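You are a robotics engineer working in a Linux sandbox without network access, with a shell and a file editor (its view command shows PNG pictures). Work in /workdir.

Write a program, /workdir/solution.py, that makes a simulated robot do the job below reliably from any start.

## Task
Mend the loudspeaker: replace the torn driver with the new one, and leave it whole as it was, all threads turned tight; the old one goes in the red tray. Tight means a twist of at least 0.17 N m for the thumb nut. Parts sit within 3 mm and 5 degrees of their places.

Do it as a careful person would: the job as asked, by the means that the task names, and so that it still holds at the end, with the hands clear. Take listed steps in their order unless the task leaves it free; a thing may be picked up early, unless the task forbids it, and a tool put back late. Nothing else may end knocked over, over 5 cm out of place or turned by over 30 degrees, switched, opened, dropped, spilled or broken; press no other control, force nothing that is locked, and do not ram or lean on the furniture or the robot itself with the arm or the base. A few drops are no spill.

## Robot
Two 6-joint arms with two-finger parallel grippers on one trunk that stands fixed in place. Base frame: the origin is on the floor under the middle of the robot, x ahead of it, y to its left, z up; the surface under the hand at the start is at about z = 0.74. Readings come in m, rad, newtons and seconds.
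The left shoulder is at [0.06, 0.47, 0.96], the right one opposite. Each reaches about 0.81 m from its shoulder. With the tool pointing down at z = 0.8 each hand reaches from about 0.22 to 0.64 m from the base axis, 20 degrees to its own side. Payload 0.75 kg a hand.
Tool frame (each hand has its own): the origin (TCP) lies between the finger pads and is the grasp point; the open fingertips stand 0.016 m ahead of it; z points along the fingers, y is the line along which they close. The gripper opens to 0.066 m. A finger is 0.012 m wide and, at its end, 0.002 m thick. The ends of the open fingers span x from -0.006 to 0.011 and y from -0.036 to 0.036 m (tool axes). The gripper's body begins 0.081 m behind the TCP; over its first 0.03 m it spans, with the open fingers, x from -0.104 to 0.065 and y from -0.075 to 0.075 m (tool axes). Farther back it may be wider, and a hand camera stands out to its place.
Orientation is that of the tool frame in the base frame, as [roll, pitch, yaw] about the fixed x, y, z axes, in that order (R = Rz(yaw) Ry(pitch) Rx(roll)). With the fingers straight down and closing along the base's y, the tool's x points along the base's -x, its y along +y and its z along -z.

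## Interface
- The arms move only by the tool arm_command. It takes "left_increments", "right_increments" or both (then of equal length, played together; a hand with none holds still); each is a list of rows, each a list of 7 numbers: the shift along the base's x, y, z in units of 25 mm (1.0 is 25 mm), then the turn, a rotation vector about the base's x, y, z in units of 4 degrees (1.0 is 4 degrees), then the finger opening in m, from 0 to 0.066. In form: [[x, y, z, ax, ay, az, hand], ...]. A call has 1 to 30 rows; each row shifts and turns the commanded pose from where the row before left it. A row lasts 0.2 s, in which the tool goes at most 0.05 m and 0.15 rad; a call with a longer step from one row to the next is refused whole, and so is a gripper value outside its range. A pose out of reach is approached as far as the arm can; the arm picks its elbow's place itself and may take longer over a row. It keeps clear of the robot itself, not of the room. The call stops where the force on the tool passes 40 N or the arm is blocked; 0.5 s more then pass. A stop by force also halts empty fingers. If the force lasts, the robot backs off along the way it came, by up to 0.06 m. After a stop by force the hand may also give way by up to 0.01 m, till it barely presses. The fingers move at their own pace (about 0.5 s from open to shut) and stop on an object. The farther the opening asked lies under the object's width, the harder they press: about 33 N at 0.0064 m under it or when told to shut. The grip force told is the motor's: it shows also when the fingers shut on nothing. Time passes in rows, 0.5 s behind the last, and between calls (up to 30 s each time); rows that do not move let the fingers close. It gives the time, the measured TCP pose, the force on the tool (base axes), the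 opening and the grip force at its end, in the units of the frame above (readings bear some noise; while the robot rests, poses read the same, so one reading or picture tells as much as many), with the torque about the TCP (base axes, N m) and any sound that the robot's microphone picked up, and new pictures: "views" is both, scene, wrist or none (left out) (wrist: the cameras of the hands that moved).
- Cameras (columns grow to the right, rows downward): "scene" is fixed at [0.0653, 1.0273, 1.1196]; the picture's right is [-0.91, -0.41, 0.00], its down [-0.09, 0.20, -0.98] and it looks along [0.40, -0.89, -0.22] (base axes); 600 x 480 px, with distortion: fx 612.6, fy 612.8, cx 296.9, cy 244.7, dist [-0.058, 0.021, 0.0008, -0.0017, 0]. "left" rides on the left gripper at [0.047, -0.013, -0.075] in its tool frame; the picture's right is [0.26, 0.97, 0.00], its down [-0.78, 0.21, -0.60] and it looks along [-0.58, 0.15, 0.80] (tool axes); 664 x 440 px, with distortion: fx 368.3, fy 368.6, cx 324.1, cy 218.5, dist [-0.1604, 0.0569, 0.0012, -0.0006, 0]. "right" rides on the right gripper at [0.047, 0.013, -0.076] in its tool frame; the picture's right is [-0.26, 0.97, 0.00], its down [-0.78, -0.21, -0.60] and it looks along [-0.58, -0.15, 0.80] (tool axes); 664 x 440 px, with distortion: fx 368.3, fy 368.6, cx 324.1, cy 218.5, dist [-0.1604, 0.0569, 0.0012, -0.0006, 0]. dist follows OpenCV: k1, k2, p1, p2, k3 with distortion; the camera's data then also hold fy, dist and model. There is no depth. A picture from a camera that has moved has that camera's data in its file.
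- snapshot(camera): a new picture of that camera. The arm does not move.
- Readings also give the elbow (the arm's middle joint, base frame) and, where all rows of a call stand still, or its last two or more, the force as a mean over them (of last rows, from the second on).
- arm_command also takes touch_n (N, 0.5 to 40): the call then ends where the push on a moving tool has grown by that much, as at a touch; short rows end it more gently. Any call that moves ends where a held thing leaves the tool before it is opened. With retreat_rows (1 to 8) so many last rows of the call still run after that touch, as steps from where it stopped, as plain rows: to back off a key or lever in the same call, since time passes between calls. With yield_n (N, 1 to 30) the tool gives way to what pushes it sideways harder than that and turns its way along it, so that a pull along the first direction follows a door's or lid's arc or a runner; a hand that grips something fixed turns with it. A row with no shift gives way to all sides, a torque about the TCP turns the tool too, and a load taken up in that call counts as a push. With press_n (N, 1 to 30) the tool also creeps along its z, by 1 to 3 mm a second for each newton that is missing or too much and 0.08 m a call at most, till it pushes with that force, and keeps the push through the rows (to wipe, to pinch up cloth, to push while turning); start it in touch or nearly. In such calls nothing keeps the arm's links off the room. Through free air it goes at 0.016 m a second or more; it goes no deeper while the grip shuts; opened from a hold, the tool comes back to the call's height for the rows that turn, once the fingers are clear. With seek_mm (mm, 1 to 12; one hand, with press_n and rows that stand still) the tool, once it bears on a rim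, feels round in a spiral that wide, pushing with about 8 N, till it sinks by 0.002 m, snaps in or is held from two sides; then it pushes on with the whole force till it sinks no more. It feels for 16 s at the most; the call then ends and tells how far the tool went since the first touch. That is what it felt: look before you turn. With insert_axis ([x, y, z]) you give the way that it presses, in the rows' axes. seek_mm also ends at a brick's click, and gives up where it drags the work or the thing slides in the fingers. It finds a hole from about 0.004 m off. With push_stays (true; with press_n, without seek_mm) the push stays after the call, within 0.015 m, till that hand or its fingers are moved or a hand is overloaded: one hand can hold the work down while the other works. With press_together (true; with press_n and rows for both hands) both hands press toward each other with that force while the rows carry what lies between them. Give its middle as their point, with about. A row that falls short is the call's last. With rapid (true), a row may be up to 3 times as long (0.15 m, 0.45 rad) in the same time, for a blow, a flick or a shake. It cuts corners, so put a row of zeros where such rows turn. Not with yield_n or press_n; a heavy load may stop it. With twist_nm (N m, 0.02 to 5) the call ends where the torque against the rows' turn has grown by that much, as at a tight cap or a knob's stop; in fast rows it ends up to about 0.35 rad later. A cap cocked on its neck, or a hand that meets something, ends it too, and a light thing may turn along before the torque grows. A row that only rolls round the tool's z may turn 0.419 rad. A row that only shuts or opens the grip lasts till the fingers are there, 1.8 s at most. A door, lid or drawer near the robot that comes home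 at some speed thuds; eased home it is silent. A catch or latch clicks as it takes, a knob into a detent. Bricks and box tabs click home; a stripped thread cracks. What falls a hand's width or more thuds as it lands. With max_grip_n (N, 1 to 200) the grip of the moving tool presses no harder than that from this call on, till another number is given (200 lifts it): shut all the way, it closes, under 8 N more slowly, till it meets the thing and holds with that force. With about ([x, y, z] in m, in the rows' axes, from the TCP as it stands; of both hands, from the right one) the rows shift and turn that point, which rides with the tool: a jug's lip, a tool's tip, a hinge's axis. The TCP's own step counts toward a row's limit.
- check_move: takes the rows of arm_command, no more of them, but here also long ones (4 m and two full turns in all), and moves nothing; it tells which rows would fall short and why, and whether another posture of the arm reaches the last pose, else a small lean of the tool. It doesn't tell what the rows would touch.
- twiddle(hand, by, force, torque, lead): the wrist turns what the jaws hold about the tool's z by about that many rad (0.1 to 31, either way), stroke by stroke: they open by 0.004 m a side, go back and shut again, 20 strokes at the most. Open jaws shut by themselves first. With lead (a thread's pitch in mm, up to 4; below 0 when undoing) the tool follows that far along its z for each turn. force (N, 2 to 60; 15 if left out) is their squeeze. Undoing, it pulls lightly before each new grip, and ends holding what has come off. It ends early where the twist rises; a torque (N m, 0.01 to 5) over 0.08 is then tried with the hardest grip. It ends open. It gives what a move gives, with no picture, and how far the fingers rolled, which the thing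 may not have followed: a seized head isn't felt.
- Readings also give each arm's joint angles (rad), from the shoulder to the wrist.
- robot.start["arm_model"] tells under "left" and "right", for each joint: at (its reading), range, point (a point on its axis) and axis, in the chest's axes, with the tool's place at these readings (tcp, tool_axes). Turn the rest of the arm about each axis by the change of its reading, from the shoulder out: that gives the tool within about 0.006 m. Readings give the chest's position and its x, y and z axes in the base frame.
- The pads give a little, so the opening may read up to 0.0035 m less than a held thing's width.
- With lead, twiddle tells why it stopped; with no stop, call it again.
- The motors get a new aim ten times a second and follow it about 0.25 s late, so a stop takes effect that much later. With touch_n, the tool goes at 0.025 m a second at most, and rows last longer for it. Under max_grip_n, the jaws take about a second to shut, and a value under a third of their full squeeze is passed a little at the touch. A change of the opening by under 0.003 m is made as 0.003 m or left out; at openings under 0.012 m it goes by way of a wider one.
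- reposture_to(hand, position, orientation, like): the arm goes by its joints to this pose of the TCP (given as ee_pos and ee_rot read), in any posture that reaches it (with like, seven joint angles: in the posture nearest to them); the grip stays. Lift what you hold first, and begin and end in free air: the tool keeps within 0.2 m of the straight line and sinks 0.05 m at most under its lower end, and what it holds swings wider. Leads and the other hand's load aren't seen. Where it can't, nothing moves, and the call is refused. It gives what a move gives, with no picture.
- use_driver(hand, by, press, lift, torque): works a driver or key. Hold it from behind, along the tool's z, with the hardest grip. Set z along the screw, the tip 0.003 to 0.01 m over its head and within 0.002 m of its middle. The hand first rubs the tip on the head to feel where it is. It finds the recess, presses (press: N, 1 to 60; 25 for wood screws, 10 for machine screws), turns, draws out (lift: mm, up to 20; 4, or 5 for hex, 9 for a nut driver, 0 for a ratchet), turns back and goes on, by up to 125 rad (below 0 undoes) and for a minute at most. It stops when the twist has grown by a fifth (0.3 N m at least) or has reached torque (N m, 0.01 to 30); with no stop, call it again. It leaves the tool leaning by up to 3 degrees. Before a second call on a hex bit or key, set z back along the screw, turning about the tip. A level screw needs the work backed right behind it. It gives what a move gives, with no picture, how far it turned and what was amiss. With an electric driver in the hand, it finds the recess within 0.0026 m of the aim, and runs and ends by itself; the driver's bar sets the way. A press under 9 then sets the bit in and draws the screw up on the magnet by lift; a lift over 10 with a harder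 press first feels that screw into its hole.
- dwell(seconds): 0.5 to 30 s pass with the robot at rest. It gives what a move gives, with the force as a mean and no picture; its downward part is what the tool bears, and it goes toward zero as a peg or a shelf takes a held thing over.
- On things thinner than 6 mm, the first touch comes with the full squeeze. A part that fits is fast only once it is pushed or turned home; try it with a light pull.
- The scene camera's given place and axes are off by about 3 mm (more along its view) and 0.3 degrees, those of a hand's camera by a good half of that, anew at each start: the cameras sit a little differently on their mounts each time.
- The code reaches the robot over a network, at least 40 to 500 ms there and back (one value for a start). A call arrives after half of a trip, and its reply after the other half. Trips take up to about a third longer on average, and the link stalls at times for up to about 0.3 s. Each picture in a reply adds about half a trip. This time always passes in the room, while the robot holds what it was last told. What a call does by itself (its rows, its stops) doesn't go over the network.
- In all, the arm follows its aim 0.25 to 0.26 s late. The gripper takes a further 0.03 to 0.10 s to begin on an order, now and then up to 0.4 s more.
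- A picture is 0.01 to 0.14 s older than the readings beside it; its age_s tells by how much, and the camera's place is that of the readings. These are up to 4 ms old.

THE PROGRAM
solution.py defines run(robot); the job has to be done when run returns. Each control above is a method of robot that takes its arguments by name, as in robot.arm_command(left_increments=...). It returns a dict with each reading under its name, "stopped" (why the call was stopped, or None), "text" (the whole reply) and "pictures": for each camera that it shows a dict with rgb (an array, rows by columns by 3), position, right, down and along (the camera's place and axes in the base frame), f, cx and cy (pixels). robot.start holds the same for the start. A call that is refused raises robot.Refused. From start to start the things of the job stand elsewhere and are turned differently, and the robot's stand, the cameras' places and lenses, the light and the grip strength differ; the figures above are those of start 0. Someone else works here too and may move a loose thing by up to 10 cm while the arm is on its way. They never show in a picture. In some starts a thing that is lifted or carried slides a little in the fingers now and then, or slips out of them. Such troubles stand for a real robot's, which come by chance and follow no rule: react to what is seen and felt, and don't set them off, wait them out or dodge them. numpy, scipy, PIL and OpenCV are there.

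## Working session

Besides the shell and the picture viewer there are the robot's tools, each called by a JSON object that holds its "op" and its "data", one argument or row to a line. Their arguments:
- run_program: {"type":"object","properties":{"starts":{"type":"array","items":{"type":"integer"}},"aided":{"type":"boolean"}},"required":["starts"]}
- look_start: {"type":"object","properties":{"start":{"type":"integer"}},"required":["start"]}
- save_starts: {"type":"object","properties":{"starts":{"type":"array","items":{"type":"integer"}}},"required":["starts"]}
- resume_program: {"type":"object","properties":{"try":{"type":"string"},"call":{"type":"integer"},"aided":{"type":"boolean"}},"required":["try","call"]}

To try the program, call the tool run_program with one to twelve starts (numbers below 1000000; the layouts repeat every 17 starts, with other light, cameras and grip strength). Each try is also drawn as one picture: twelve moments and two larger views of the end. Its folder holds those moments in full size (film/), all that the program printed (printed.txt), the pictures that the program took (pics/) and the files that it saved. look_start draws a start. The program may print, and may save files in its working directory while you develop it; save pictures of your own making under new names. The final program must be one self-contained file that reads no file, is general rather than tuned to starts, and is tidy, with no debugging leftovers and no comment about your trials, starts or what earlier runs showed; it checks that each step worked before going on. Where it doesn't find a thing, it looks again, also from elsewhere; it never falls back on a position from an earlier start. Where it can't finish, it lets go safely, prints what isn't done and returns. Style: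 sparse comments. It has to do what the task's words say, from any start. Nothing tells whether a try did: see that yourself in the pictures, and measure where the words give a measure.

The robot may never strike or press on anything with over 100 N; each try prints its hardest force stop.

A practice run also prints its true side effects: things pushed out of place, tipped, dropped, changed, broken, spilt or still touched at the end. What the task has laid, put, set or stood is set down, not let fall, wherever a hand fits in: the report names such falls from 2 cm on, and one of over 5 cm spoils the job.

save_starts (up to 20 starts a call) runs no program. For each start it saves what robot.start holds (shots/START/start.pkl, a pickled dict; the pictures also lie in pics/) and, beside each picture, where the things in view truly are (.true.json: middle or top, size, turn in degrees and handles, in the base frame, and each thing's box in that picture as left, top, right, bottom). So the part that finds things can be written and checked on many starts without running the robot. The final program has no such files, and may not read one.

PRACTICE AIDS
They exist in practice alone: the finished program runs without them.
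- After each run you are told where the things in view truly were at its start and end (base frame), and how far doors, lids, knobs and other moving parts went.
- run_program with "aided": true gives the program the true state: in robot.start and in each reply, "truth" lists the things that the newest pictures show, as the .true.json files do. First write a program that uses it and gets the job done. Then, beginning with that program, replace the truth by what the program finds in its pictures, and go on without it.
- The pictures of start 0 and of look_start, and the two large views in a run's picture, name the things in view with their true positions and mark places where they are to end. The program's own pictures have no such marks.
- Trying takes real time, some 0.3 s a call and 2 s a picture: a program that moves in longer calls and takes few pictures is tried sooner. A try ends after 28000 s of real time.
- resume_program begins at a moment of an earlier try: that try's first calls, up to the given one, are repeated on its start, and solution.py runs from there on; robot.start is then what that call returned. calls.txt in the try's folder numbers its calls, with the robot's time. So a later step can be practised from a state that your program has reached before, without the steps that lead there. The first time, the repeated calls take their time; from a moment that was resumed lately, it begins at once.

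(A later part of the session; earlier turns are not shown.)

```bash
cd /workdir; ls; wc -l src/*.py harness.py; cat src/a_geom.py src/d_arm.py
```

```text
__pycache__
build.py
dev.py
ed.py
geo0.py
harness.py
kin0.py
last.sh
lg.sh
lib.py
mont.py
pics
rep.py
replay.py
runs
seq.py
shots
sm.sh
solution.py
src
start0
t1.py
t10.py
t11.py
t12.py
t13.py
t14.py
t15.py
t16.py
t2.py
t3.py
t4.py
t5.py
t6.py
t7.py
t8.py
t9.py
tab.py
v
viz.py
   80 src/a_geom.py
  243 src/b_shapes.py
  361 src/c_vision.py
  366 src/d_arm.py
  180 src/e_bench.py
  494 src/f_job.py
  101 harness.py
 1825 total
import cv2
import numpy as np
from scipy.spatial import ConvexHull
from scipy.spatial.transform import Rotation

MM = 0.001
DEG = np.pi / 180
X, Y, Z = np.eye(3)


# ---------------------------------------------------------------- rigid poses

def turn(vector):
    return cv2.Rodrigues(np.asarray(vector, float))[0]


def turn_of(matrix):
    return Rotation.from_matrix(matrix[:3, :3]).as_rotvec()


def pose(place=(0, 0, 0), axes=None):
    result = np.eye(4)
    result[:3, 3] = place
    if axes is not None:
        result[:3, :3] = axes
    return result


def inv(p):
    return pose(-p[:3, :3].T @ p[:3, 3], p[:3, :3].T)


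def nudge(six):
    return pose(six[3:], turn(six[:3]))


def six_of(p):
    return np.r_[turn_of(p), p[:3, 3]]


def apply(p, points):
    return points @ p[:3, :3].T + p[:3, 3]


def shifted(p, by):
    return pose(p[:3, 3] + by, p[:3, :3])


def yaw_of(p):
    return np.arctan2(p[1, 0] - p[0, 1], p[0, 0] + p[1, 1])


def tilt_of(p):
    return np.arccos(np.clip(p[2, 2], -1, 1))


def level(place, yaw=0.0):
    return pose(place, turn(Z * yaw))


def wrap(angle, period=2 * np.pi):
    return (angle + period / 2) % period - period / 2


def unit(v):
    return v / np.maximum(np.linalg.norm(v, axis=-1, keepdims=True), 1e-12)


def cross_matrix(v):
    return np.array([[0, -v[2], v[1]], [v[2], 0, -v[0]], [-v[1], v[0], 0]])


def adjoint(p):
    axes = p[:3, :3]
    return np.block([[axes, np.zeros((3, 3))], [cross_matrix(p[:3, 3]) @ axes, axes]])


def spread(tilt, yaw, side, height):
    """Covariance of a pose in its own frame, from degrees and millimetres."""
    return np.diag(np.r_[np.array([tilt, tilt, yaw]) * DEG, np.array([side, side, height]) * MM] ** 2)


# ---------------------------------------------------------------- the arms

JOINTS = [0, 1, 3, 4, 5, 6]
DOWN = np.diag([-1.0, 1.0, -1.0])
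OPEN = 0.066
PAD = np.array([2.5, 0, 11]) * MM
ON_AXIS = np.array([0, 0, 11]) * MM


class Trouble(Exception):
    pass


def pointing(heading, lean=0.0):
    """Tool axes: the camera looks toward heading and the fingers lean that way from straight down."""
    return turn(Z * heading) @ turn(-Y * lean) @ DOWN


def holding(point, axes, pad=PAD):
    return pose(point - axes @ pad, axes)


def heading_of(tool):
    return np.arctan2(-tool[0, 1], tool[1, 1])


class Chain:
    """The joints of one arm, counted the same way round for both."""

    def __init__(self, model, chest):
        axes = unit(np.array(model["axis"])[JOINTS]) @ chest[:3, :3].T
        self.tool = chest @ pose(model["tcp"], Rotation.from_matrix(np.array(model["tool_axes"]).T).as_matrix())
        self.signs = np.sign([axes[0, 2], 1, 1, 1, 1, axes[5] @ self.tool[:3, 2]])
        self.zero = np.array(model["at"])[JOINTS] * self.signs
        self.axes = axes * self.signs[:, None]
        self.points = apply(chest, np.array(model["point"])[JOINTS])
        self.shoulder, elbow, wrist = self.points[[1, 2, 4]]
        self.span = np.linalg.norm(elbow - self.shoulder) + np.linalg.norm(wrist - elbow)
        self.wrist_in_tool = apply(inv(self.tool), wrist)

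    def frames(self, q):
        """The tool's pose, and each joint's axis and a point on it."""
        where, axes, points = np.eye(4), np.empty((6, 3)), np.empty((6, 3))
        for j in range(6):
            axes[j], points[j] = where[:3, :3] @ self.axes[j], apply(where, self.points[j])
            spin = turn(self.axes[j] * (q[j] - self.zero[j]))
            where = where @ pose(self.points[j] - spin @ self.points[j], spin)
        return where @ self.tool, axes, points

    def at(self, q):
        return self.frames(q)[0]

    def jacobian(self, q):
        tool, axes, points = self.frames(q)
        return tool, np.r_[axes.T, np.cross(axes, tool[:3, 3] - points).T]

    def slack(self, tool):
        """How much farther the arm could stretch."""
        return self.span - np.linalg.norm(apply(tool, self.wrist_in_tool) - self.shoulder)

    def azimuth(self, place):
        return np.arctan2(place[1] - self.shoulder[1], place[0] - self.shoulder[0])

    def solve(self, target, q):
        q = np.array(q, float)
        for _ in range(50):
            tool, jacobian = self.jacobian(q)
            miss = np.r_[turn_of(target[:3, :3] @ tool[:3, :3].T), target[:3, 3] - tool[:3, 3]]
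            change = np.linalg.solve(jacobian.T @ jacobian + 1e-5 * np.eye(6), jacobian.T @ miss)
            q += change * min(1, 0.4 / max(np.abs(change).max(), 1e-9))
            q[2] = max(q[2], 0.22)
            if np.abs(change).max() < 1e-5:
                break
        q[5] = wrap(q[5])
        return q


class Calibration:
    """A Kalman filter over where the cabinet stands and how the arms and their cameras differ from the readings."""

    OFFSET, SAG, MOUNT, LOCAL = slice(0, 6), slice(6, 12), slice(12, 18), slice(18, 24)
    CABINET = slice(48, 52)
    LOCAL_SIGMA = np.r_[np.full(3, 0.2 * DEG), np.full(3, 0.6 * MM)]

    def __init__(self):
        arm = np.r_[np.array([0.6, 0.6, 0.8, 1.5, 1.5, 2.0]) * DEG, np.array([0, 1.5, 2, 3, 3, 0]) * DEG + 1e-6,
                    np.full(3, 0.25 * DEG), np.full(3, 2 * MM), self.LOCAL_SIGMA]
        self.state = np.zeros(52)
        self.covariance = np.diag(np.r_[arm, arm, np.ones(4)] ** 2)

    def cabinet(self, state=None):
        x, y, z, yaw = (self.state if state is None else state)[self.CABINET]
        return level((x, y, z), yaw)

    def set_cabinet(self, where, side, height, yaw):
        self.state[self.CABINET] = np.r_[where[:3, 3], yaw_of(where)]
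        self.covariance[self.CABINET] = self.covariance[:, self.CABINET] = 0
        self.loosen_cabinet(side, yaw, height)

    def loosen_cabinet(self, side, yaw, height=0.0):
        self.covariance[self.CABINET, self.CABINET] += np.diag([side, side, height, yaw]) ** 2

    def drift(self, first, keep):
        at = np.arange(first, first + 24)[self.LOCAL]
        self.state[at] *= keep
        self.covariance[at] *= keep
        self.covariance[:, at] *= keep
        self.covariance[at, at] += (1 - keep ** 2) * self.LOCAL_SIGMA ** 2

    def expect(self, function):
        """The pose that a function of the state gives, its covariance, and its slopes."""
        where = function(self.state)
        back = inv(where)
        slopes = np.array([six_of(back @ function(self.state + 1e-6 * e)) / 1e-6 for e in np.eye(52)]).T
        return where, slopes @ self.covariance @ slopes.T + spread(0.03, 0.03, 0.1, 0.1), slopes

    def learn(self, expected, found, doubt):
        where, covariance, slopes = expected
        gain = self.covariance @ slopes.T @ np.linalg.inv(covariance)
        self.state += gain @ six_of(inv(where) @ found)
        self.covariance -= gain @ (covariance - doubt) @ gain.T
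        self.covariance = (self.covariance + self.covariance.T) / 2


class Arm:
    """Moves one hand to true poses, allowing for calibration and for the joints' sag and friction."""

    WINDUP = np.array([40, 40, 70, 40, 50, 40]) * 1e-3
    JUMP = np.array([1.2, 2.5, 4, 3, 3, 3]) * 1e-3

    def __init__(self, robot, side, calibration):
        self.robot, self.side, self.calibration = robot, side, calibration
        self.first = 0 if side == "left" else 24
        self.sign = 1 if side == "left" else -1
        start = robot.start
        chest = pose(start["chest position"], Rotation.from_matrix(np.array(start["chest axes"]).T).as_matrix())
        self.chain = Chain(start["arm_model"][side], chest)
        self.q = None
        self.take(start)
        self.told_mount = inv(self.read) @ Picture(start["pictures"][side]).told
        self.opening, self.laden = OPEN, False
        self.lose_aim()

    def take(self, reply):
        self.reply = reply
        self.read = pose(reply[self.side + "_ee_pos"],
                         Rotation.from_euler("xyz", reply[self.side + "_ee_rot"]).as_matrix())
        self.width = reply[self.side + "_gripper_width"]
        self.squeeze = reply[self.side + "_grasp_force"]
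        self.force = np.array(reply.get(self.side + "_mean force", reply[self.side + "_ft_force"]))
        self.torque = np.array(reply[self.side + "_ft_torque"])
        self.stopped = reply["stopped"] or ("out of reach" if "out of reach" in reply["text"] else None)
        q = np.array(reply[self.side + "_joint angles"])[JOINTS] * self.chain.signs
        q = self.chain.solve(self.read, q)
        if self.q is not None:
            self.calibration.drift(self.first, np.exp(-0.02 - np.abs(q - self.q) @ [8, 5, 3, 3, 3, 1.5]))
        self.q = q

    def lose_aim(self):
        """After a stop the commanded pose can only be guessed, till the next reposture."""
        self.aim, self.aim_known = self.chain.at(self.q + self.band(self.q)[1]), False

    def own(self, state):
        return (self.calibration.state if state is None else state)[self.first:self.first + 24]

    def error(self, q, state=None):
        """The true tool pose in the frame of the pose that is read."""
        own = self.own(state)
        tool, axes, points = self.chain.frames(q)
        masses = np.array([tool[:3, 3], (points[2] + points[4]) / 2, points[4], *[(points[5] + tool[:3, 3]) / 2] * 3])
        levers = (np.cross(masses - points, -Z) * axes).sum(1) / [1, 0.3, 0.3, 0.3, 0.3, 1]
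        bent = self.chain.at(q + own[Calibration.OFFSET] + own[Calibration.SAG] * levers)
        return inv(tool) @ bent @ nudge(own[Calibration.LOCAL])

    def tool(self, state=None):
        return self.read @ self.error(self.q, state)

    def mount(self, state=None):
        return self.told_mount @ nudge(self.own(state)[Calibration.MOUNT])

    def camera(self, state=None):
        return self.tool(state) @ self.mount(state)

    def plan(self, target):
        """The joint readings at which the tool is truly at the target."""
        q, reading = self.q, target
        if np.linalg.norm(six_of(inv(self.read) @ target)) > 0.5:
            q = np.array([self.chain.azimuth(target[:3, 3]), 0.4, 1.4, 0, 1.3, 0])
        for _ in range(2):
            q = self.chain.solve(reading, q)
            reading = target @ inv(self.error(q))
        return self.chain.solve(reading, q)

    def reaches(self, target, slack=13 * MM):
        return self.chain.slack(target) > slack

    def within_reach(self, target, slack):
        """The target, drawn in toward the shoulder or pushed away from it where need be."""
        out = unit((target[:3, 3] - self.chain.shoulder) * [1, 1, 0])
        target = shifted(target, out * max(0.22 - (target[:3, 3] - self.chain.shoulder) @ out, 0))
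        for _ in range(200):
            target = target if self.reaches(target, slack) else shifted(target, -2 * MM * out)
        return target

    def lean_for(self, place, point, slack):
        """The least lean at which a point of the tool gets to a place."""
        heading = self.chain.azimuth(place)
        return next((lean for lean in np.arange(50) * DEG
                     if self.reaches(holding(place, pointing(heading, lean), point), slack)), np.inf)

    def call(self, control, **arguments):
        try:
            self.take(getattr(self.robot, control)(**arguments))
        except self.robot.Refused as refusal:
            raise Trouble(f"the {self.side} arm refused a move: {refusal}")
        if self.stopped:
            self.lose_aim()
            raise Trouble(f"the {self.side} arm fell short: {self.stopped}")

    def rows(self, aims, openings=None, **options):
        """Leads the commanded pose through the given poses."""
        openings = [self.opening] * len(aims) if openings is None else openings
        self.opening = openings[-1]
        steps = []
        for a, b, opening in zip([self.aim] + aims, aims, openings):
            shift, spin = b[:3, 3] - a[:3, 3], turn_of(b[:3, :3] @ a[:3, :3].T)
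            roll = np.linalg.norm(np.cross(spin, a[:3, 2])) < 1e-5
            count = int(max(np.linalg.norm(shift) / 0.048, np.linalg.norm(spin) / (0.418 if roll else 0.145))) + 1
            steps += [[*shift / count / 0.025, *spin / count / (4 * DEG), opening]] * count
        for at in range(0, len(steps), 30):
            self.call("arm_command", **{self.side + "_increments": np.array(steps[at:at + 30]).tolist()},
                      views="none", **options)
        self.aim = aims[-1]

    def band(self, q):
        """The least and the greatest lead of the command over the joints at which friction holds them still."""
        out = np.linalg.norm((self.chain.at(q)[:3, 3] - self.chain.shoulder)[:2])
        return (np.array([[-2, np.interp(out, [0.2, 0.55], [-14, -40]), -15, -3, -3, -3], [2, -5, -2, 3, 3, 3]])
                - self.laden * np.array([[0, 13, 6, 0, 0, 0], [0, 3, 6, 0, 0, 0]])) * 1e-3

    def eased(self):
        """The command under which the arm pushes least."""
        return self.chain.at(self.q + self.band(self.q).mean(0))

    def lead(self, q, least=0.004):
        """The joint angles to command, so that the joints come to rest at q."""
        change, (low, high) = q - self.q, self.band(q)
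        lag = (self.chain.solve(self.aim, self.q) - self.q).clip(low - self.WINDUP, high + self.WINDUP)
        wanted = np.where(change > 0, high, low)
        share = np.where((wanted - lag) * change > 0, np.abs(change) / least, np.abs(change) / 0.05 - 0.5)
        return q + lag + (wanted - lag) * share.clip(0, 1)

    def reposture(self, target):
        """Goes by the joints, in free air."""
        q = self.lead(self.plan(target))
        aim = self.chain.at(q)
        self.call("reposture_to", hand=self.side, position=aim[:3, 3].tolist(),
                  like=np.insert(q * self.chain.signs, 2, 0).tolist(),
                  orientation=Rotation.from_matrix(aim[:3, :3]).as_euler("xyz").tolist())
        self.aim, self.aim_known = aim, True

    def move(self, target, opening=None, pace=0.025):
        """One straight move."""
        if opening is not None:
            self.opening = opening
        first, last = self.chain.solve(self.aim, self.q), self.lead(self.plan(target))
        start, end = self.aim, self.chain.at(last)
        shift, spin = end[:3, 3] - start[:3, 3], turn_of(inv(start) @ end)
        rolled = np.abs(last - first)[[0, 3, 5]].sum()
        wide = rolled > 1.5
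        count = int(np.ceil(max(np.linalg.norm(shift) / pace, (wide * rolled + np.linalg.norm(spin)) / 0.13, 1)))
        aims = [pose(start[:3, 3] + t * shift,
                     self.chain.at(first + t * (last - first))[:3, :3] if wide else start[:3, :3] @ turn(t * spin))
                for t in np.linspace(0, 1, count + 1)[1:]]
        self.rows(aims + [end])

    def rolled(self, by, start):
        """Commanded poses that turn the wrist alone, clockwise from above."""
        return [start @ level((0, 0, 0), by * t) for t in np.linspace(0, 1, int(abs(by) / 0.417) + 2)[1:]]

    def miss(self, target, point=PAD):
        """How far a point of the tool is from where the target puts it, and the tool's turn from the target."""
        tool = self.tool()
        return apply(target, point) - apply(tool, point), turn_of(target[:3, :3] @ tool[:3, :3].T)

    def errors(self, target, point, limits):
        """The turn and the shift that are missing (outward, sideways, up) in units of the limits, and their slopes."""
        ways = turn(Z * self.chain.azimuth(target[:3, 3])).T
        shift, spin = self.miss(target, point)
        tool, slopes = self.chain.jacobian(self.q)
        slopes[3:] -= cross_matrix(tool[:3, :3] @ point) @ slopes[:3]
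        scale = np.kron(np.eye(2), ways) / (np.array(limits) * np.repeat([DEG, MM], 3))[:, None]
        return scale @ np.r_[spin, shift], scale @ slopes

    def correct(self, target, point, limits):
        """Moves only the joints that help, since every joint that is moved jumps a little."""
        error, slopes = self.errors(target, point, limits)
        weights = (slopes ** 2).sum(0)
        best = np.inf, None
        for used in np.array(list(np.ndindex((2,) * 6)))[1:]:
            free = slopes * used
            change = np.linalg.solve(free.T @ free + np.diag(0.01 * weights), free.T @ error)
            cost = ((error - slopes @ change) ** 2).sum() + weights @ (used * self.JUMP ** 2 + 0.01 * change ** 2)
            best = min(best, (cost, change), key=lambda option: option[0])
        change = best[1] * min(1, 0.1 / np.abs(best[1]).max())
        if np.abs(change).max() > 5e-4:
            self.rows([self.chain.at(self.lead(self.q + change, least=0.001))])

    def settle(self, target, point, limits, tries=5):
        """The limits are in degrees and millimetres."""
        for left in range(tries, -1, -1):
            error = self.errors(target, point, limits)[0]
            if max(np.hypot(*error[:2]), abs(error[2]), np.hypot(*error[3:5]), abs(error[5])) < 1:
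                return True
            if left:
                self.correct(target, point, limits)
        return False

    def rise(self):
        """The joint change, and the tool's shift, for each metre that the shoulder alone lifts the tool."""
        way = self.chain.jacobian(self.q)[1][3:, 1]
        return np.eye(6)[1] / way[2], way / way[2]

    def sink(self, target, point=PAD, short=1 * MM, limits=(2, 2, 2, 1.2, 1.2, 1.5)):
        """Goes down in steps till the point is that close above the target, or held up. No limits, no steering."""
        if -self.miss(target, point)[0][2] > 13 * MM + max(short, 0):
            self.move(shifted(target, self.rise()[1] * (7 * MM + max(short, 0))), pace=0.012)
        gaps = []
        while len(gaps) < 14:
            gaps.append(-self.miss(target, point)[0][2])
            if gaps[-1] < short:
                return True
            back = 2 if self.force[2] > 7 else 4
            if len(gaps) >= back and gaps[-back] - gaps[-1] < 0.4 * MM * back:
                break
            down, (joints, way) = np.clip(gaps[-1] - short, 2 * MM, 4 * MM), self.rise()
            if limits and np.abs(self.errors(shifted(target, way * gaps[-1]), point, limits)[0][2:]).max() > 1:
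                self.correct(shifted(target, way * (gaps[-1] - down)), point, limits)
            else:
                self.rows([self.chain.at(self.lead(self.q - joints * down, least=0.001))])
        return False

    def holds(self, part):
        return abs(self.width - part.width) < 4 * MM

    def grip(self, opening):
        self.rows([self.aim] * 2, [opening] * 2)

    def picture(self, reply=None):
        picture = Picture((reply or self.robot.snapshot(camera=self.side))["pictures"][self.side])
        picture.cover(self.mount(), self.width)
        picture.camera = self.camera()
        return picture

    def calibrate_mount(self, picture):
        """Finds the camera's place on the hand from the fingers in its picture."""
        expected = self.calibration.expect(lambda state: inv(self.mount(state)))
        fit = Fit()
        fit.add("camera", np.eye(4), spread(1e-3, 1e-3, 1e-3, 1e-3))
        fit.add("fingers", *expected[:2], fingers_shape(self.width), on="camera")
        fit.view(picture, "camera", ["fingers"])
        fit.solve()
        if fit.share("fingers") > 0.55:
            self.calibration.learn(expected, fit.between("camera", "fingers"), fit.doubt("camera", "fingers"))
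```

```bash
cd /workdir; cat src/f_job.py
```

```text
# ---------------------------------------------------------------- moving the parts

CLEAR = (STUD_TOP + 15) * MM
ABOVE_ALL = 0.08


class Handling(Bench):

    def __init__(self, robot):
        super().__init__(robot)
        self.working = None

    def nearer_arm(self, place):
        return min(self.arms, key=lambda arm: np.linalg.norm(place - arm.chain.shoulder) + 0.005 * arm.sign)

    def rise(self, arm):
        """Lifts a hand straight up, till it is above all on the cabinet."""
        height = self.cabinet[2, 3] + ABOVE_ALL - arm.tool()[2, 3]
        if height > 0.008:
            arm.move(arm.within_reach(shifted(arm.tool(), Z * height), 13 * MM), pace=0.015)

    def rest(self, arm):
        self.rise(arm)
        arm.reposture(pose((0.27, 0.40 * arm.sign, 1.02), pointing(-0.3 * arm.sign)))

    def use(self, arm):
        """Gets the other hand out of the way."""
        if self.working is not arm:
            self.rest(self.arms[self.arms[0] is arm])
        self.working = arm

    def travel(self, arm, target, opening=None):
        if not arm.aim_known:
            arm.reposture(shifted(arm.tool(), Z * 0.002))
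        arm.move(target, opening, pace=0.035)

    def view(self, arm, place, distance):
        """A picture of a place from above, with that place clear of the fingers."""
        self.use(arm)
        self.rise(arm)
        point = apply(arm.mount(), unit(np.array([0, -0.25, 1])) * distance)
        lean = min(arm.lean_for(place, point, 0.04), 40 * DEG)
        target = holding(place, pointing(arm.chain.azimuth(place), lean), point)
        target[2, 3] = max(target[2, 3], self.cabinet[2, 3] + ABOVE_ALL)
        self.travel(arm, arm.within_reach(target, 0.03), OPEN)
        return self.look(arm)

    def search(self, part):
        """Looks for a part round its last place, from one side after the other."""
        self.put(part, "lost", self.place_of(part))
        near = part.where[:3, 3]
        over_cabinet = np.linalg.norm(near[:2] - self.cabinet[:2, 3]) < 0.12
        views = [(0, 0, 0.17)] * bool(over_cabinet)
        views += [(x, y, 0.3) for x, y in ((0, 0), (-0.1, 0), (0, -0.17), (0, 0.17), (0.12, 0), (0, -0.35), (0, 0.35))]
        for x, y, distance in views:
            place = np.array([near[0] + x, near[1] + y, self.cabinet[2, 3] if distance < 0.2 else self.table_height])
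            if self.spot(self.view(self.nearer_arm(place), place, distance), part, place, 0.16):
                return
        raise Trouble(f"the {part.name} is not to be found")

    # ------------------------------------------------------------ choosing a grasp

    def route(self, part, where, on):
        """The poses by which a part leaves that place."""
        above = shifted(where, Z * (self.cabinet[2, 3] + CLEAR - where[2, 3]))
        if part.foot and on == "studs":
            return [above, shifted(above, self.cabinet[:3, :3] @ [-0.035, 0, part.foot])]
        return [shifted(above, Z * part.foot)]

    def clearance(self, part, tool, opening):
        points = apply(tool, hand_points(opening))
        return min(shape.gap(apply(inv(where), points)) for shape, where in self.things(but=part))

    def best_end(self, arm, part, grasp, where, on, yaws):
        """The cost and the pose of the best of the ways in which a part may be turned at one end of a carry."""
        options = []
        for yaw in yaws:
            turned = where @ level((0, 0, 0), yaw)
            slack = min(arm.chain.slack(p @ grasp) for p in self.route(part, turned, on)) / MM
            if slack > 7:
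                off = abs(wrap(heading_of(turned @ grasp) - arm.chain.azimuth(where[:3, 3])))
                strain = (0.5 if part.foot else 0.3) * max(35 - slack, 0) + 5 * max(15 - slack, 0)
                options.append((3 * off ** 2 + strain, turned))
        best = np.inf, None
        for cost, turned in sorted(options, key=lambda option: option[0]):
            if cost < best[0]:
                gap = self.clearance(part, turned @ grasp, part.width + 0.012)
                cost += 8 * max(6 - gap / MM, 0) if gap > -MM else np.inf
                best = min(best, (cost, turned), key=lambda option: option[0])
        return best

    def best_goal(self, arm, part, grasp, goal, on):
        step = 180 if on == "studs" and not part.round else 15
        return self.best_end(arm, part, grasp, goal, on, np.arange(0, 360, step) * DEG)

    def choose_grasp(self, arm, part, goal, on):
        """The cost of the best carry with that arm, the tool's pose on the part, and the part's yaw at first."""
        place = self.place_of(part)
        source = level(place[:3, 3], yaw_of(place))
        yaws = np.arange(0, 360, 15 if part.round else 180) * DEG
        best = np.inf, None, None
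        for lean in range(0, 48, 2):
            for heading in part.headings * -arm.sign if lean < best[0] else []:
                grasp = holding(part.hold, pointing(heading, lean * DEG))
                cost, turned = self.best_end(arm, part, grasp, source, part.on, yaws)
                cost += lean + (10 * abs(heading) if on == "studs" else 0)
                if cost < best[0]:
                    cost += self.best_goal(arm, part, grasp, goal, on)[0]
                    best = min(best, (cost, grasp, yaw_of(turned)), key=lambda option: option[0])
        return best

    # ------------------------------------------------------------ picking and placing

    def upright(self, part, yaw):
        """Where the part stands, counted as turned by about that yaw."""
        place = self.place_of(part)
        return level(place[:3, 3], yaw if part.round else yaw + wrap(yaw_of(place) - yaw, np.pi))

    def watch(self, arm, part):
        picture = self.look(arm)
        if part.on is not arm:
            if not part.seen:
                raise Trouble(f"the {part.name} is not where it should be")
        elif not arm.holds(part):
            raise Trouble(f"the {part.name} has left the fingers")
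        elif part.share < 0.5:
            sure, where = self.seek(picture, part, self.place_of(part), SLID)
            if sure > max(part.share + 0.1, 0.4):
                self.put(part, arm, where)

    def seize(self, arm, part, grasp, yaw):
        above = self.route(part, self.upright(part, yaw), part.on)[0]
        self.travel(arm, above @ grasp, part.width + 0.016)
        self.watch(arm, part)
        if above[2, 3] - self.place_of(part)[2, 3] > 0.07:
            self.travel(arm, shifted(self.upright(part, yaw) @ grasp, Z * 0.035))
            self.watch(arm, part)
        target = self.upright(part, yaw) @ grasp
        arm.settle(shifted(target, Z * (arm.tool()[2, 3] - target[2, 3])), PAD, (2, 2, 2, 2, 2, 10), tries=3)
        arm.opening = part.width + 0.012
        arm.sink(target, short=1.5 * MM)
        arm.settle(target, PAD, (1.5, 1.5, 1.5, 1.3, 1.3, 2.5), tries=4)
        arm.grip(0.0)
        if not arm.holds(part):
            raise Trouble(f"the fingers missed the {part.name}")

    def pick(self, arm, part, grasp, yaw):
        self.seize(arm, part, grasp, yaw)
        on, source = part.on, self.upright(part, yaw)
        self.put(part, arm, source)
        part.where[1, 3] -= apply(part.where, part.hold)[1]
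        arm.laden = part.foot > 0
        self.lift(arm, part, source, on)

    def lift(self, arm, part, source, on):
        above, *onward = self.route(part, source, on)
        for _ in range(5):
            arm.move(self.tool_for(part, above), pace=0.025 if on == "table" else 0.01)
            if on != "table":
                self.jostled()
            self.watch(arm, part)
            if apply(self.place_of(part), part.holes)[:, 2].min() > above[2, 3] - 6 * MM:
                break
        else:
            raise Trouble(f"the {part.name} would not come free")
        for where in onward:
            arm.move(self.tool_for(part, where))

    def bring(self, arm, part, goal, on):
        for where in self.route(part, goal, on)[::-1]:
            self.travel(arm, self.tool_for(part, where))
        self.watch(arm, part)

    def tool_for(self, part, where):
        """The tool's pose that puts the held part there. The turn of a round part about its axis doesn't count."""
        target = where @ inv(part.where)
        if part.round:
            target = where @ level((0, 0, 0), yaw_of(where) - heading_of(target)) @ inv(part.where)
        return target

    def let_go(self, arm, part, on):
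        self.put(part, on, self.place_of(part))
        arm.laden = False
        arm.rows([arm.eased()] * 3, [0.0] + [part.width + 0.012] * 2)
        self.jostled()

    def withdraw(self, arm, part):
        height = self.cabinet[2, 3] + CLEAR - self.place_of(part)[2, 3]
        arm.move(shifted(arm.tool(), Z * (0.04 if height > 0.07 else height)), pace=0.012)
        self.watch(arm, part)
        self.rise(arm)

    def set_down(self, part, on, place, yaw):
        arm, goal = part.on, level(place[:3, 3], yaw)
        if on == "table":
            self.travel(arm, shifted(self.tool_for(part, goal), Z * 0.02))
        short = 0.6 * MM if on == "baffle" else -12 * MM
        if arm.sink(self.tool_for(part, goal), part.where[:3, 3], short) and on == "table":
            raise Trouble(f"there is nothing under the {part.name}")
        self.let_go(arm, part, on)
        self.withdraw(arm, part)

    def height_of(self, part):
        """How high the highest of the part's holes is above the baffle."""
        return apply(inv(self.cabinet) @ self.place_of(part), part.holes)[:, 2].max()

    def slip_on(self, part, yaw, end):
        """Puts a held part over the studs, lowers it to that height and lets go."""
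        arm = part.on

        def at(height):
            return self.tool_for(part, level(apply(self.cabinet, np.r_[part.seat[:2, 3], height]), yaw))

        def entered():
            return self.height_of(part) < (STUD_TOP - 2.5) * MM

        turns = (1.5, 1.5, 5) if part.round else (1, 1, 0.4)
        for _ in range(6):
            point = part.where[:3, 3]
            arm.settle(at(CLEAR), point, (*turns, 2, 2, 5), tries=3)
            arm.sink(at(STUD_TOP * MM), point, 6 * MM, (*turns, 1.2, 1.2, 1.5))
            self.watch(arm, part)
            point = part.where[:3, 3]
            over = shifted(at(STUD_TOP * MM), arm.rise()[1] * 4 * MM)
            for _ in range(6):
                if entered() or arm.settle(over, point, (*turns, 0.7, 0.7, 3), tries=1):
                    break
            arm.sink(at(STUD_TOP * MM), point, -4 * MM, (*turns, 0.9, 0.9, 1.5))
            self.jostled()
            self.watch(arm, part)
            if entered():
                break
            arm.move(at(CLEAR), pace=0.01)
            self.watch(arm, part)
        else:
            raise Trouble(f"the {part.name} would not go over the studs")
        arm.sink(at(end), part.where[:3, 3], 0.6 * MM, None)
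        self.let_go(arm, part, "studs")

    def fetch(self, part, on, place, arms=None):
        """Brings a part above a place, which a function gives in the base frame. Gives its yaw there."""
        if not isinstance(part.on, Arm):
            nearer = self.nearer_arm((self.place_of(part) + place())[:3, 3] / 2)
            options = [(*self.choose_grasp(arm, part, place(), on), arm) for arm in arms or self.arms]
            cost, grasp, yaw, arm = min(options, key=lambda option: option[0] + 3 * (option[3] is not nearer))
            if cost == np.inf:
                raise Trouble(f"the {part.name} is out of reach")
            self.use(arm)
            self.pick(arm, part, grasp, yaw)
        goal = self.best_goal(part.on, part, self.tool_for(part, np.eye(4)), place(), on)[1]
        if goal is None:
            raise Trouble(f"the {part.name} cannot be brought to its place")
        self.bring(part.on, part, goal, on)
        return yaw_of(goal)


# ---------------------------------------------------------------- the job

THREAD, PITCH = 6.3 * MM, 1 * MM
TIGHT = 0.26
ATTEMPTS = 4
AROUND_NUT, NUT_GRIP, STROKE = 36 * MM, 11 * MM, 5.4
SPOTS = np.array([(-52, 67), (-70, 28), (38, 70), (69, 38)]) * MM


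class Job(Handling):

    def nut_arm(self, nut):
        return self.nearer_arm((self.cabinet @ nut.seat)[:3, 3])

    def on_nut(self, arm, nut, above=0.0):
        """The tool's pose round a nut, in the middle of a stroke."""
        centre = self.place_of(nut)[:3, 3] + Z * NUT_GRIP
        heading, lean = arm.chain.azimuth(centre), arm.lean_for(centre, ON_AXIS, 13 * MM)
        if lean > 17 * DEG:
            raise Trouble(f"the {nut.name} is out of reach")
        target = holding(centre + Z * (above + 8 * MM * lean), pointing(heading, lean), ON_AXIS)
        return shifted(target, -turn(Z * heading) @ X * above * 0.4)

    def reach_nut(self, arm, nut):
        self.use(arm)
        if np.linalg.norm(arm.miss(self.on_nut(arm, nut))[0]) > 0.012:
            self.travel(arm, self.on_nut(arm, nut, 0.05), 0.04)
            self.watch(arm, nut)
            self.travel(arm, self.on_nut(arm, nut, 0.018))
            self.watch(arm, nut)
            arm.move(self.on_nut(arm, nut), pace=0.01)

    def centre_on(self, arm, nut, point=ON_AXIS):
        target = self.on_nut(arm, nut)
        target = target @ level((0, 0, 0), yaw_of(inv(target) @ arm.tool())) @ pose(ON_AXIS - point)
        arm.settle(target, point, (3.5, 3.5, 5, 1.4, 1.4, 3), tries=4)

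    def wind_to(self, arm, angle):
        if abs(angle - arm.q[5]) > 0.15:
            arm.rows(arm.rolled(angle - arm.q[5], arm.eased()))

    def stroke(self, arm, nut, way, **options):
        """Grips, turns, opens and turns back. Tells whether it was stopped on the way."""
        self.wind_to(arm, -STROKE / 2 * way)
        self.centre_on(arm, nut)
        start = arm.eased()
        there = arm.rolled(STROKE * way, start)
        back = arm.rolled(-STROKE * way, there[-1])
        turns, stopped = 0.82, False
        try:
            arm.rows([start] * 2 + there + there[-1:] + back,
                     [AROUND_NUT] + [nut.width - 4 * MM] * (1 + len(there)) + [AROUND_NUT] * (1 + len(back)), **options)
        except Trouble:
            turns, stopped = (arm.q[5] * way + STROKE / 2) / (2 * np.pi), True
            arm.grip(AROUND_NUT)
        nut.where[2, 3] = np.clip(nut.where[2, 3] - way * turns * PITCH, nut.seat[2, 3], nut.seat[2, 3] + THREAD)
        self.jostled()
        return stopped

    def turns_from_seat(self, nut):
        return (nut.where[2, 3] - nut.seat[2, 3]) / PITCH

    def undo(self, nut):
        arm = self.nut_arm(nut)
        self.reach_nut(arm, nut)
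        for count in range(20):
            self.stroke(arm, nut, -1)
            if count % 2 == 0 or self.turns_from_seat(nut) > 5.5:
                self.watch(arm, nut)
            if self.turns_from_seat(nut) > THREAD / PITCH - 0.6:
                self.stroke(arm, nut, -1)
                self.wind_to(arm, 0)
                return self.rise(arm)
        raise Trouble(f"the {nut.name} would not come off")

    def tighten(self, arm, nut):
        """Turns slowly with the hardest grip. Tells whether the full twist was reached."""
        self.wind_to(arm, -0.5)
        self.watch(arm, nut)
        self.centre_on(arm, nut, (ON_AXIS + PAD) / 2)
        arm.grip(0.0)
        twists = [0.0]
        while np.mean(twists[-2:]) < TIGHT and len(twists) < 16 and arm.holds(nut):
            arm.rows(arm.rolled(0.14 if twists[-1] < 0.13 else 0.06 if twists[-1] < TIGHT else 0.01, arm.aim))
            twists.append(-arm.torque @ arm.read[:3, 2])
        arm.grip(AROUND_NUT)
        self.jostled()
        return np.mean(twists[-2:]) >= TIGHT

    def do_up(self, nut):
        arm = self.nut_arm(nut)
        self.reach_nut(arm, nut)
        bound = 0
        for count in range(24):
            stopped = self.stroke(arm, nut, 1, twist_nm=0.12)
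            if count % 2 == 0 or stopped:
                self.watch(arm, nut)
            left = self.turns_from_seat(nut)
            if (left < 0.8 and stopped or left < 0.1) and self.tighten(arm, nut):
                return self.rise(arm)
            bound = bound + 1 if stopped and left > 1.5 else 0
            if bound == 2:
                for _ in range(2):
                    self.stroke(arm, nut, -1)
        raise Trouble(f"the {nut.name} would not turn tight")

    # ------------------------------------------------------------ the steps

    def survey(self):
        start = self.robot.start
        scene = Picture(start["pictures"]["scene"])
        self.find_cabinet(scene)
        for arm in self.arms:
            arm.calibrate_mount(arm.picture(start))
        pictures = [self.look(arm, arm.picture(start)) for arm in self.arms]
        self.find_tray(pictures + [scene])
        if not any(self.spot(p, self.new, p.camera[:3, 3] + 0.15 * X, 0.3) for p in pictures[::-1]):
            self.put(self.new, "lost", self.cabinet)

    def park(self, part):
        """Stands a nut or a sleeve on the baffle, in the first free spot on its hand's side."""
        arm = part.on if isinstance(part.on, Arm) else self.nearer_arm(self.place_of(part)[:3, 3])
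        others = [other.where[:3, 3] for other in self.parts if other.on == "baffle"]
        spots = [np.array([x, y * side, 0]) for side in (arm.sign, -arm.sign) for x, y in SPOTS]
        spot = pose(next(s for s in spots if all(np.linalg.norm(s - other) > 0.035 for other in others)))
        yaw = self.fetch(part, "baffle", lambda: self.cabinet @ spot, [arm])
        self.set_down(part, "baffle", self.cabinet @ spot, yaw)

    def bare_spot(self, arm):
        """A free place on the table, on that arm's side."""
        middle = self.cabinet[:3, 3]
        away = np.abs(MAP - middle)
        row = (away[..., 0] < 0.1) & (away[..., 1] < 0.6)
        out = np.linalg.norm((MAP - arm.chain.shoulder)[..., :2], axis=2)
        pictures = []
        for aside in 0.48, 0.3, 0.62:
            place = np.array([middle[0] - 0.03, middle[1] + aside * arm.sign, self.table_height])
            pictures.append(self.view(arm, place, 0.38))
            room = free_room(pictures, self.table_height, row)
            cost = np.where((room > 0.095) & (out > 0.24) & (out < 0.5), 0.2 * away.sum(2) - room.clip(0, 0.13), np.inf)
            if cost.min() < np.inf:
                return pose(MAP.reshape(-1, 3)[cost.argmin()] + Z * self.table_height)

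    def take_off_nut(self, nut):
        if nut.on == "studs":
            self.undo(nut)
        if nut.on != "baffle":
            self.park(nut)

    def take_off_sleeve(self, sleeve):
        if sleeve.on != "baffle":
            self.park(sleeve)

    def take_off_guard(self, guard):
        first = self.nearer_arm(self.cabinet[:3, 3] - 0.02 * Y)
        for arm in sorted(self.arms, key=lambda arm: arm is not first):
            if self.guard_spot is None:
                self.guard_spot, self.guard_arm = self.bare_spot(arm), arm
        if self.guard_spot is None:
            raise Trouble("there is no room on the table for the guard")
        if guard.on != "table":
            yaw = self.fetch(guard, "table", lambda: self.guard_spot, [self.guard_arm])
            self.set_down(guard, "table", self.guard_spot, yaw)

    guard_spot = None

    def in_tray(self, part):
        place = apply(inv(self.tray.where), self.place_of(part)[:3, 3])
        return part.on == "table" and (np.abs(place[:2]) < TRAY_SIZE / 2 - 0.045).all()

    def discard(self, torn):
        def place():
            return pose(np.r_[self.tray.where[:2, 3], self.table_height + TRAY_FLOOR + torn.foot])

        self.find_tray([self.scene()])
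        if self.tray.on == "lost":
            raise Trouble("the red tray is not to be seen")
        if not self.in_tray(torn):
            yaw = self.fetch(torn, "table", place)
            if self.find_tray([self.scene()]):
                yaw = self.fetch(torn, "table", place)
            self.set_down(torn, "table", place(), yaw)
            self.find_tray([self.scene()])
        if not self.in_tray(torn):
            raise Trouble("the torn driver is not in the tray")

    def seated(self, part):
        return part.on == "studs" and np.linalg.norm(part.where[:3, 3] - part.seat[:3, 3]) < 2.5 * MM

    def put_on(self, part):
        if part.on == "lost":
            self.search(part)
        if not self.seated(part):
            self.slip_on(part, self.fetch(part, "studs", lambda: self.cabinet @ part.seat), part.seat[2, 3])
            self.withdraw(self.working, part)
        if not self.seated(part):
            raise Trouble(f"the {part.name} is not seated")

    def screw_on(self, nut):
        if nut.on != "studs":
            start = shifted(nut.seat, Z * THREAD)
            self.slip_on(nut, self.fetch(nut, "studs", lambda: self.cabinet @ start), start[2, 3])
        self.do_up(nut)

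    def recover(self, part):
        """Gets the hand clear and finds out where the part has got to."""
        arm, place = self.working, self.place_of(part)
        if part.on is arm and arm.holds(part):
            over_seat = np.linalg.norm((place - self.cabinet @ part.seat)[:2, 3]) < 0.015
            return self.lift(arm, part, level(place[:3, 3], yaw_of(place)), "studs" if over_seat else "table")
        self.put(part, "lost", place)
        arm.laden = False
        arm.grip(part.width + 0.012)
        self.rise(arm)
        self.look(arm)
        if not self.cabinet_seen and np.linalg.norm(place[:3, 3] - self.cabinet[:3, 3]) < 0.15:
            self.rest(arm)
            self.find_cabinet(self.scene())
        self.search(part)

    def steps(self):
        return ([(self.take_off_nut, nut) for nut in self.nuts] + [(self.take_off_guard, self.guard)]
                + [(self.take_off_sleeve, sleeve) for sleeve in self.sleeves] + [(self.discard, self.torn)]
                + [(self.put_on, part) for part in [self.new, *self.sleeves[::-1], self.guard]]
                + [(self.screw_on, nut) for nut in self.nuts[::-1]])

    def insist(self, step, part):
        for attempt in range(ATTEMPTS):
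            try:
                if attempt:
                    self.recover(part)
                return step(part)
            except Trouble as trouble:
                if attempt == ATTEMPTS - 1:
                    raise
                print(f"Trying again, as {trouble}")
```

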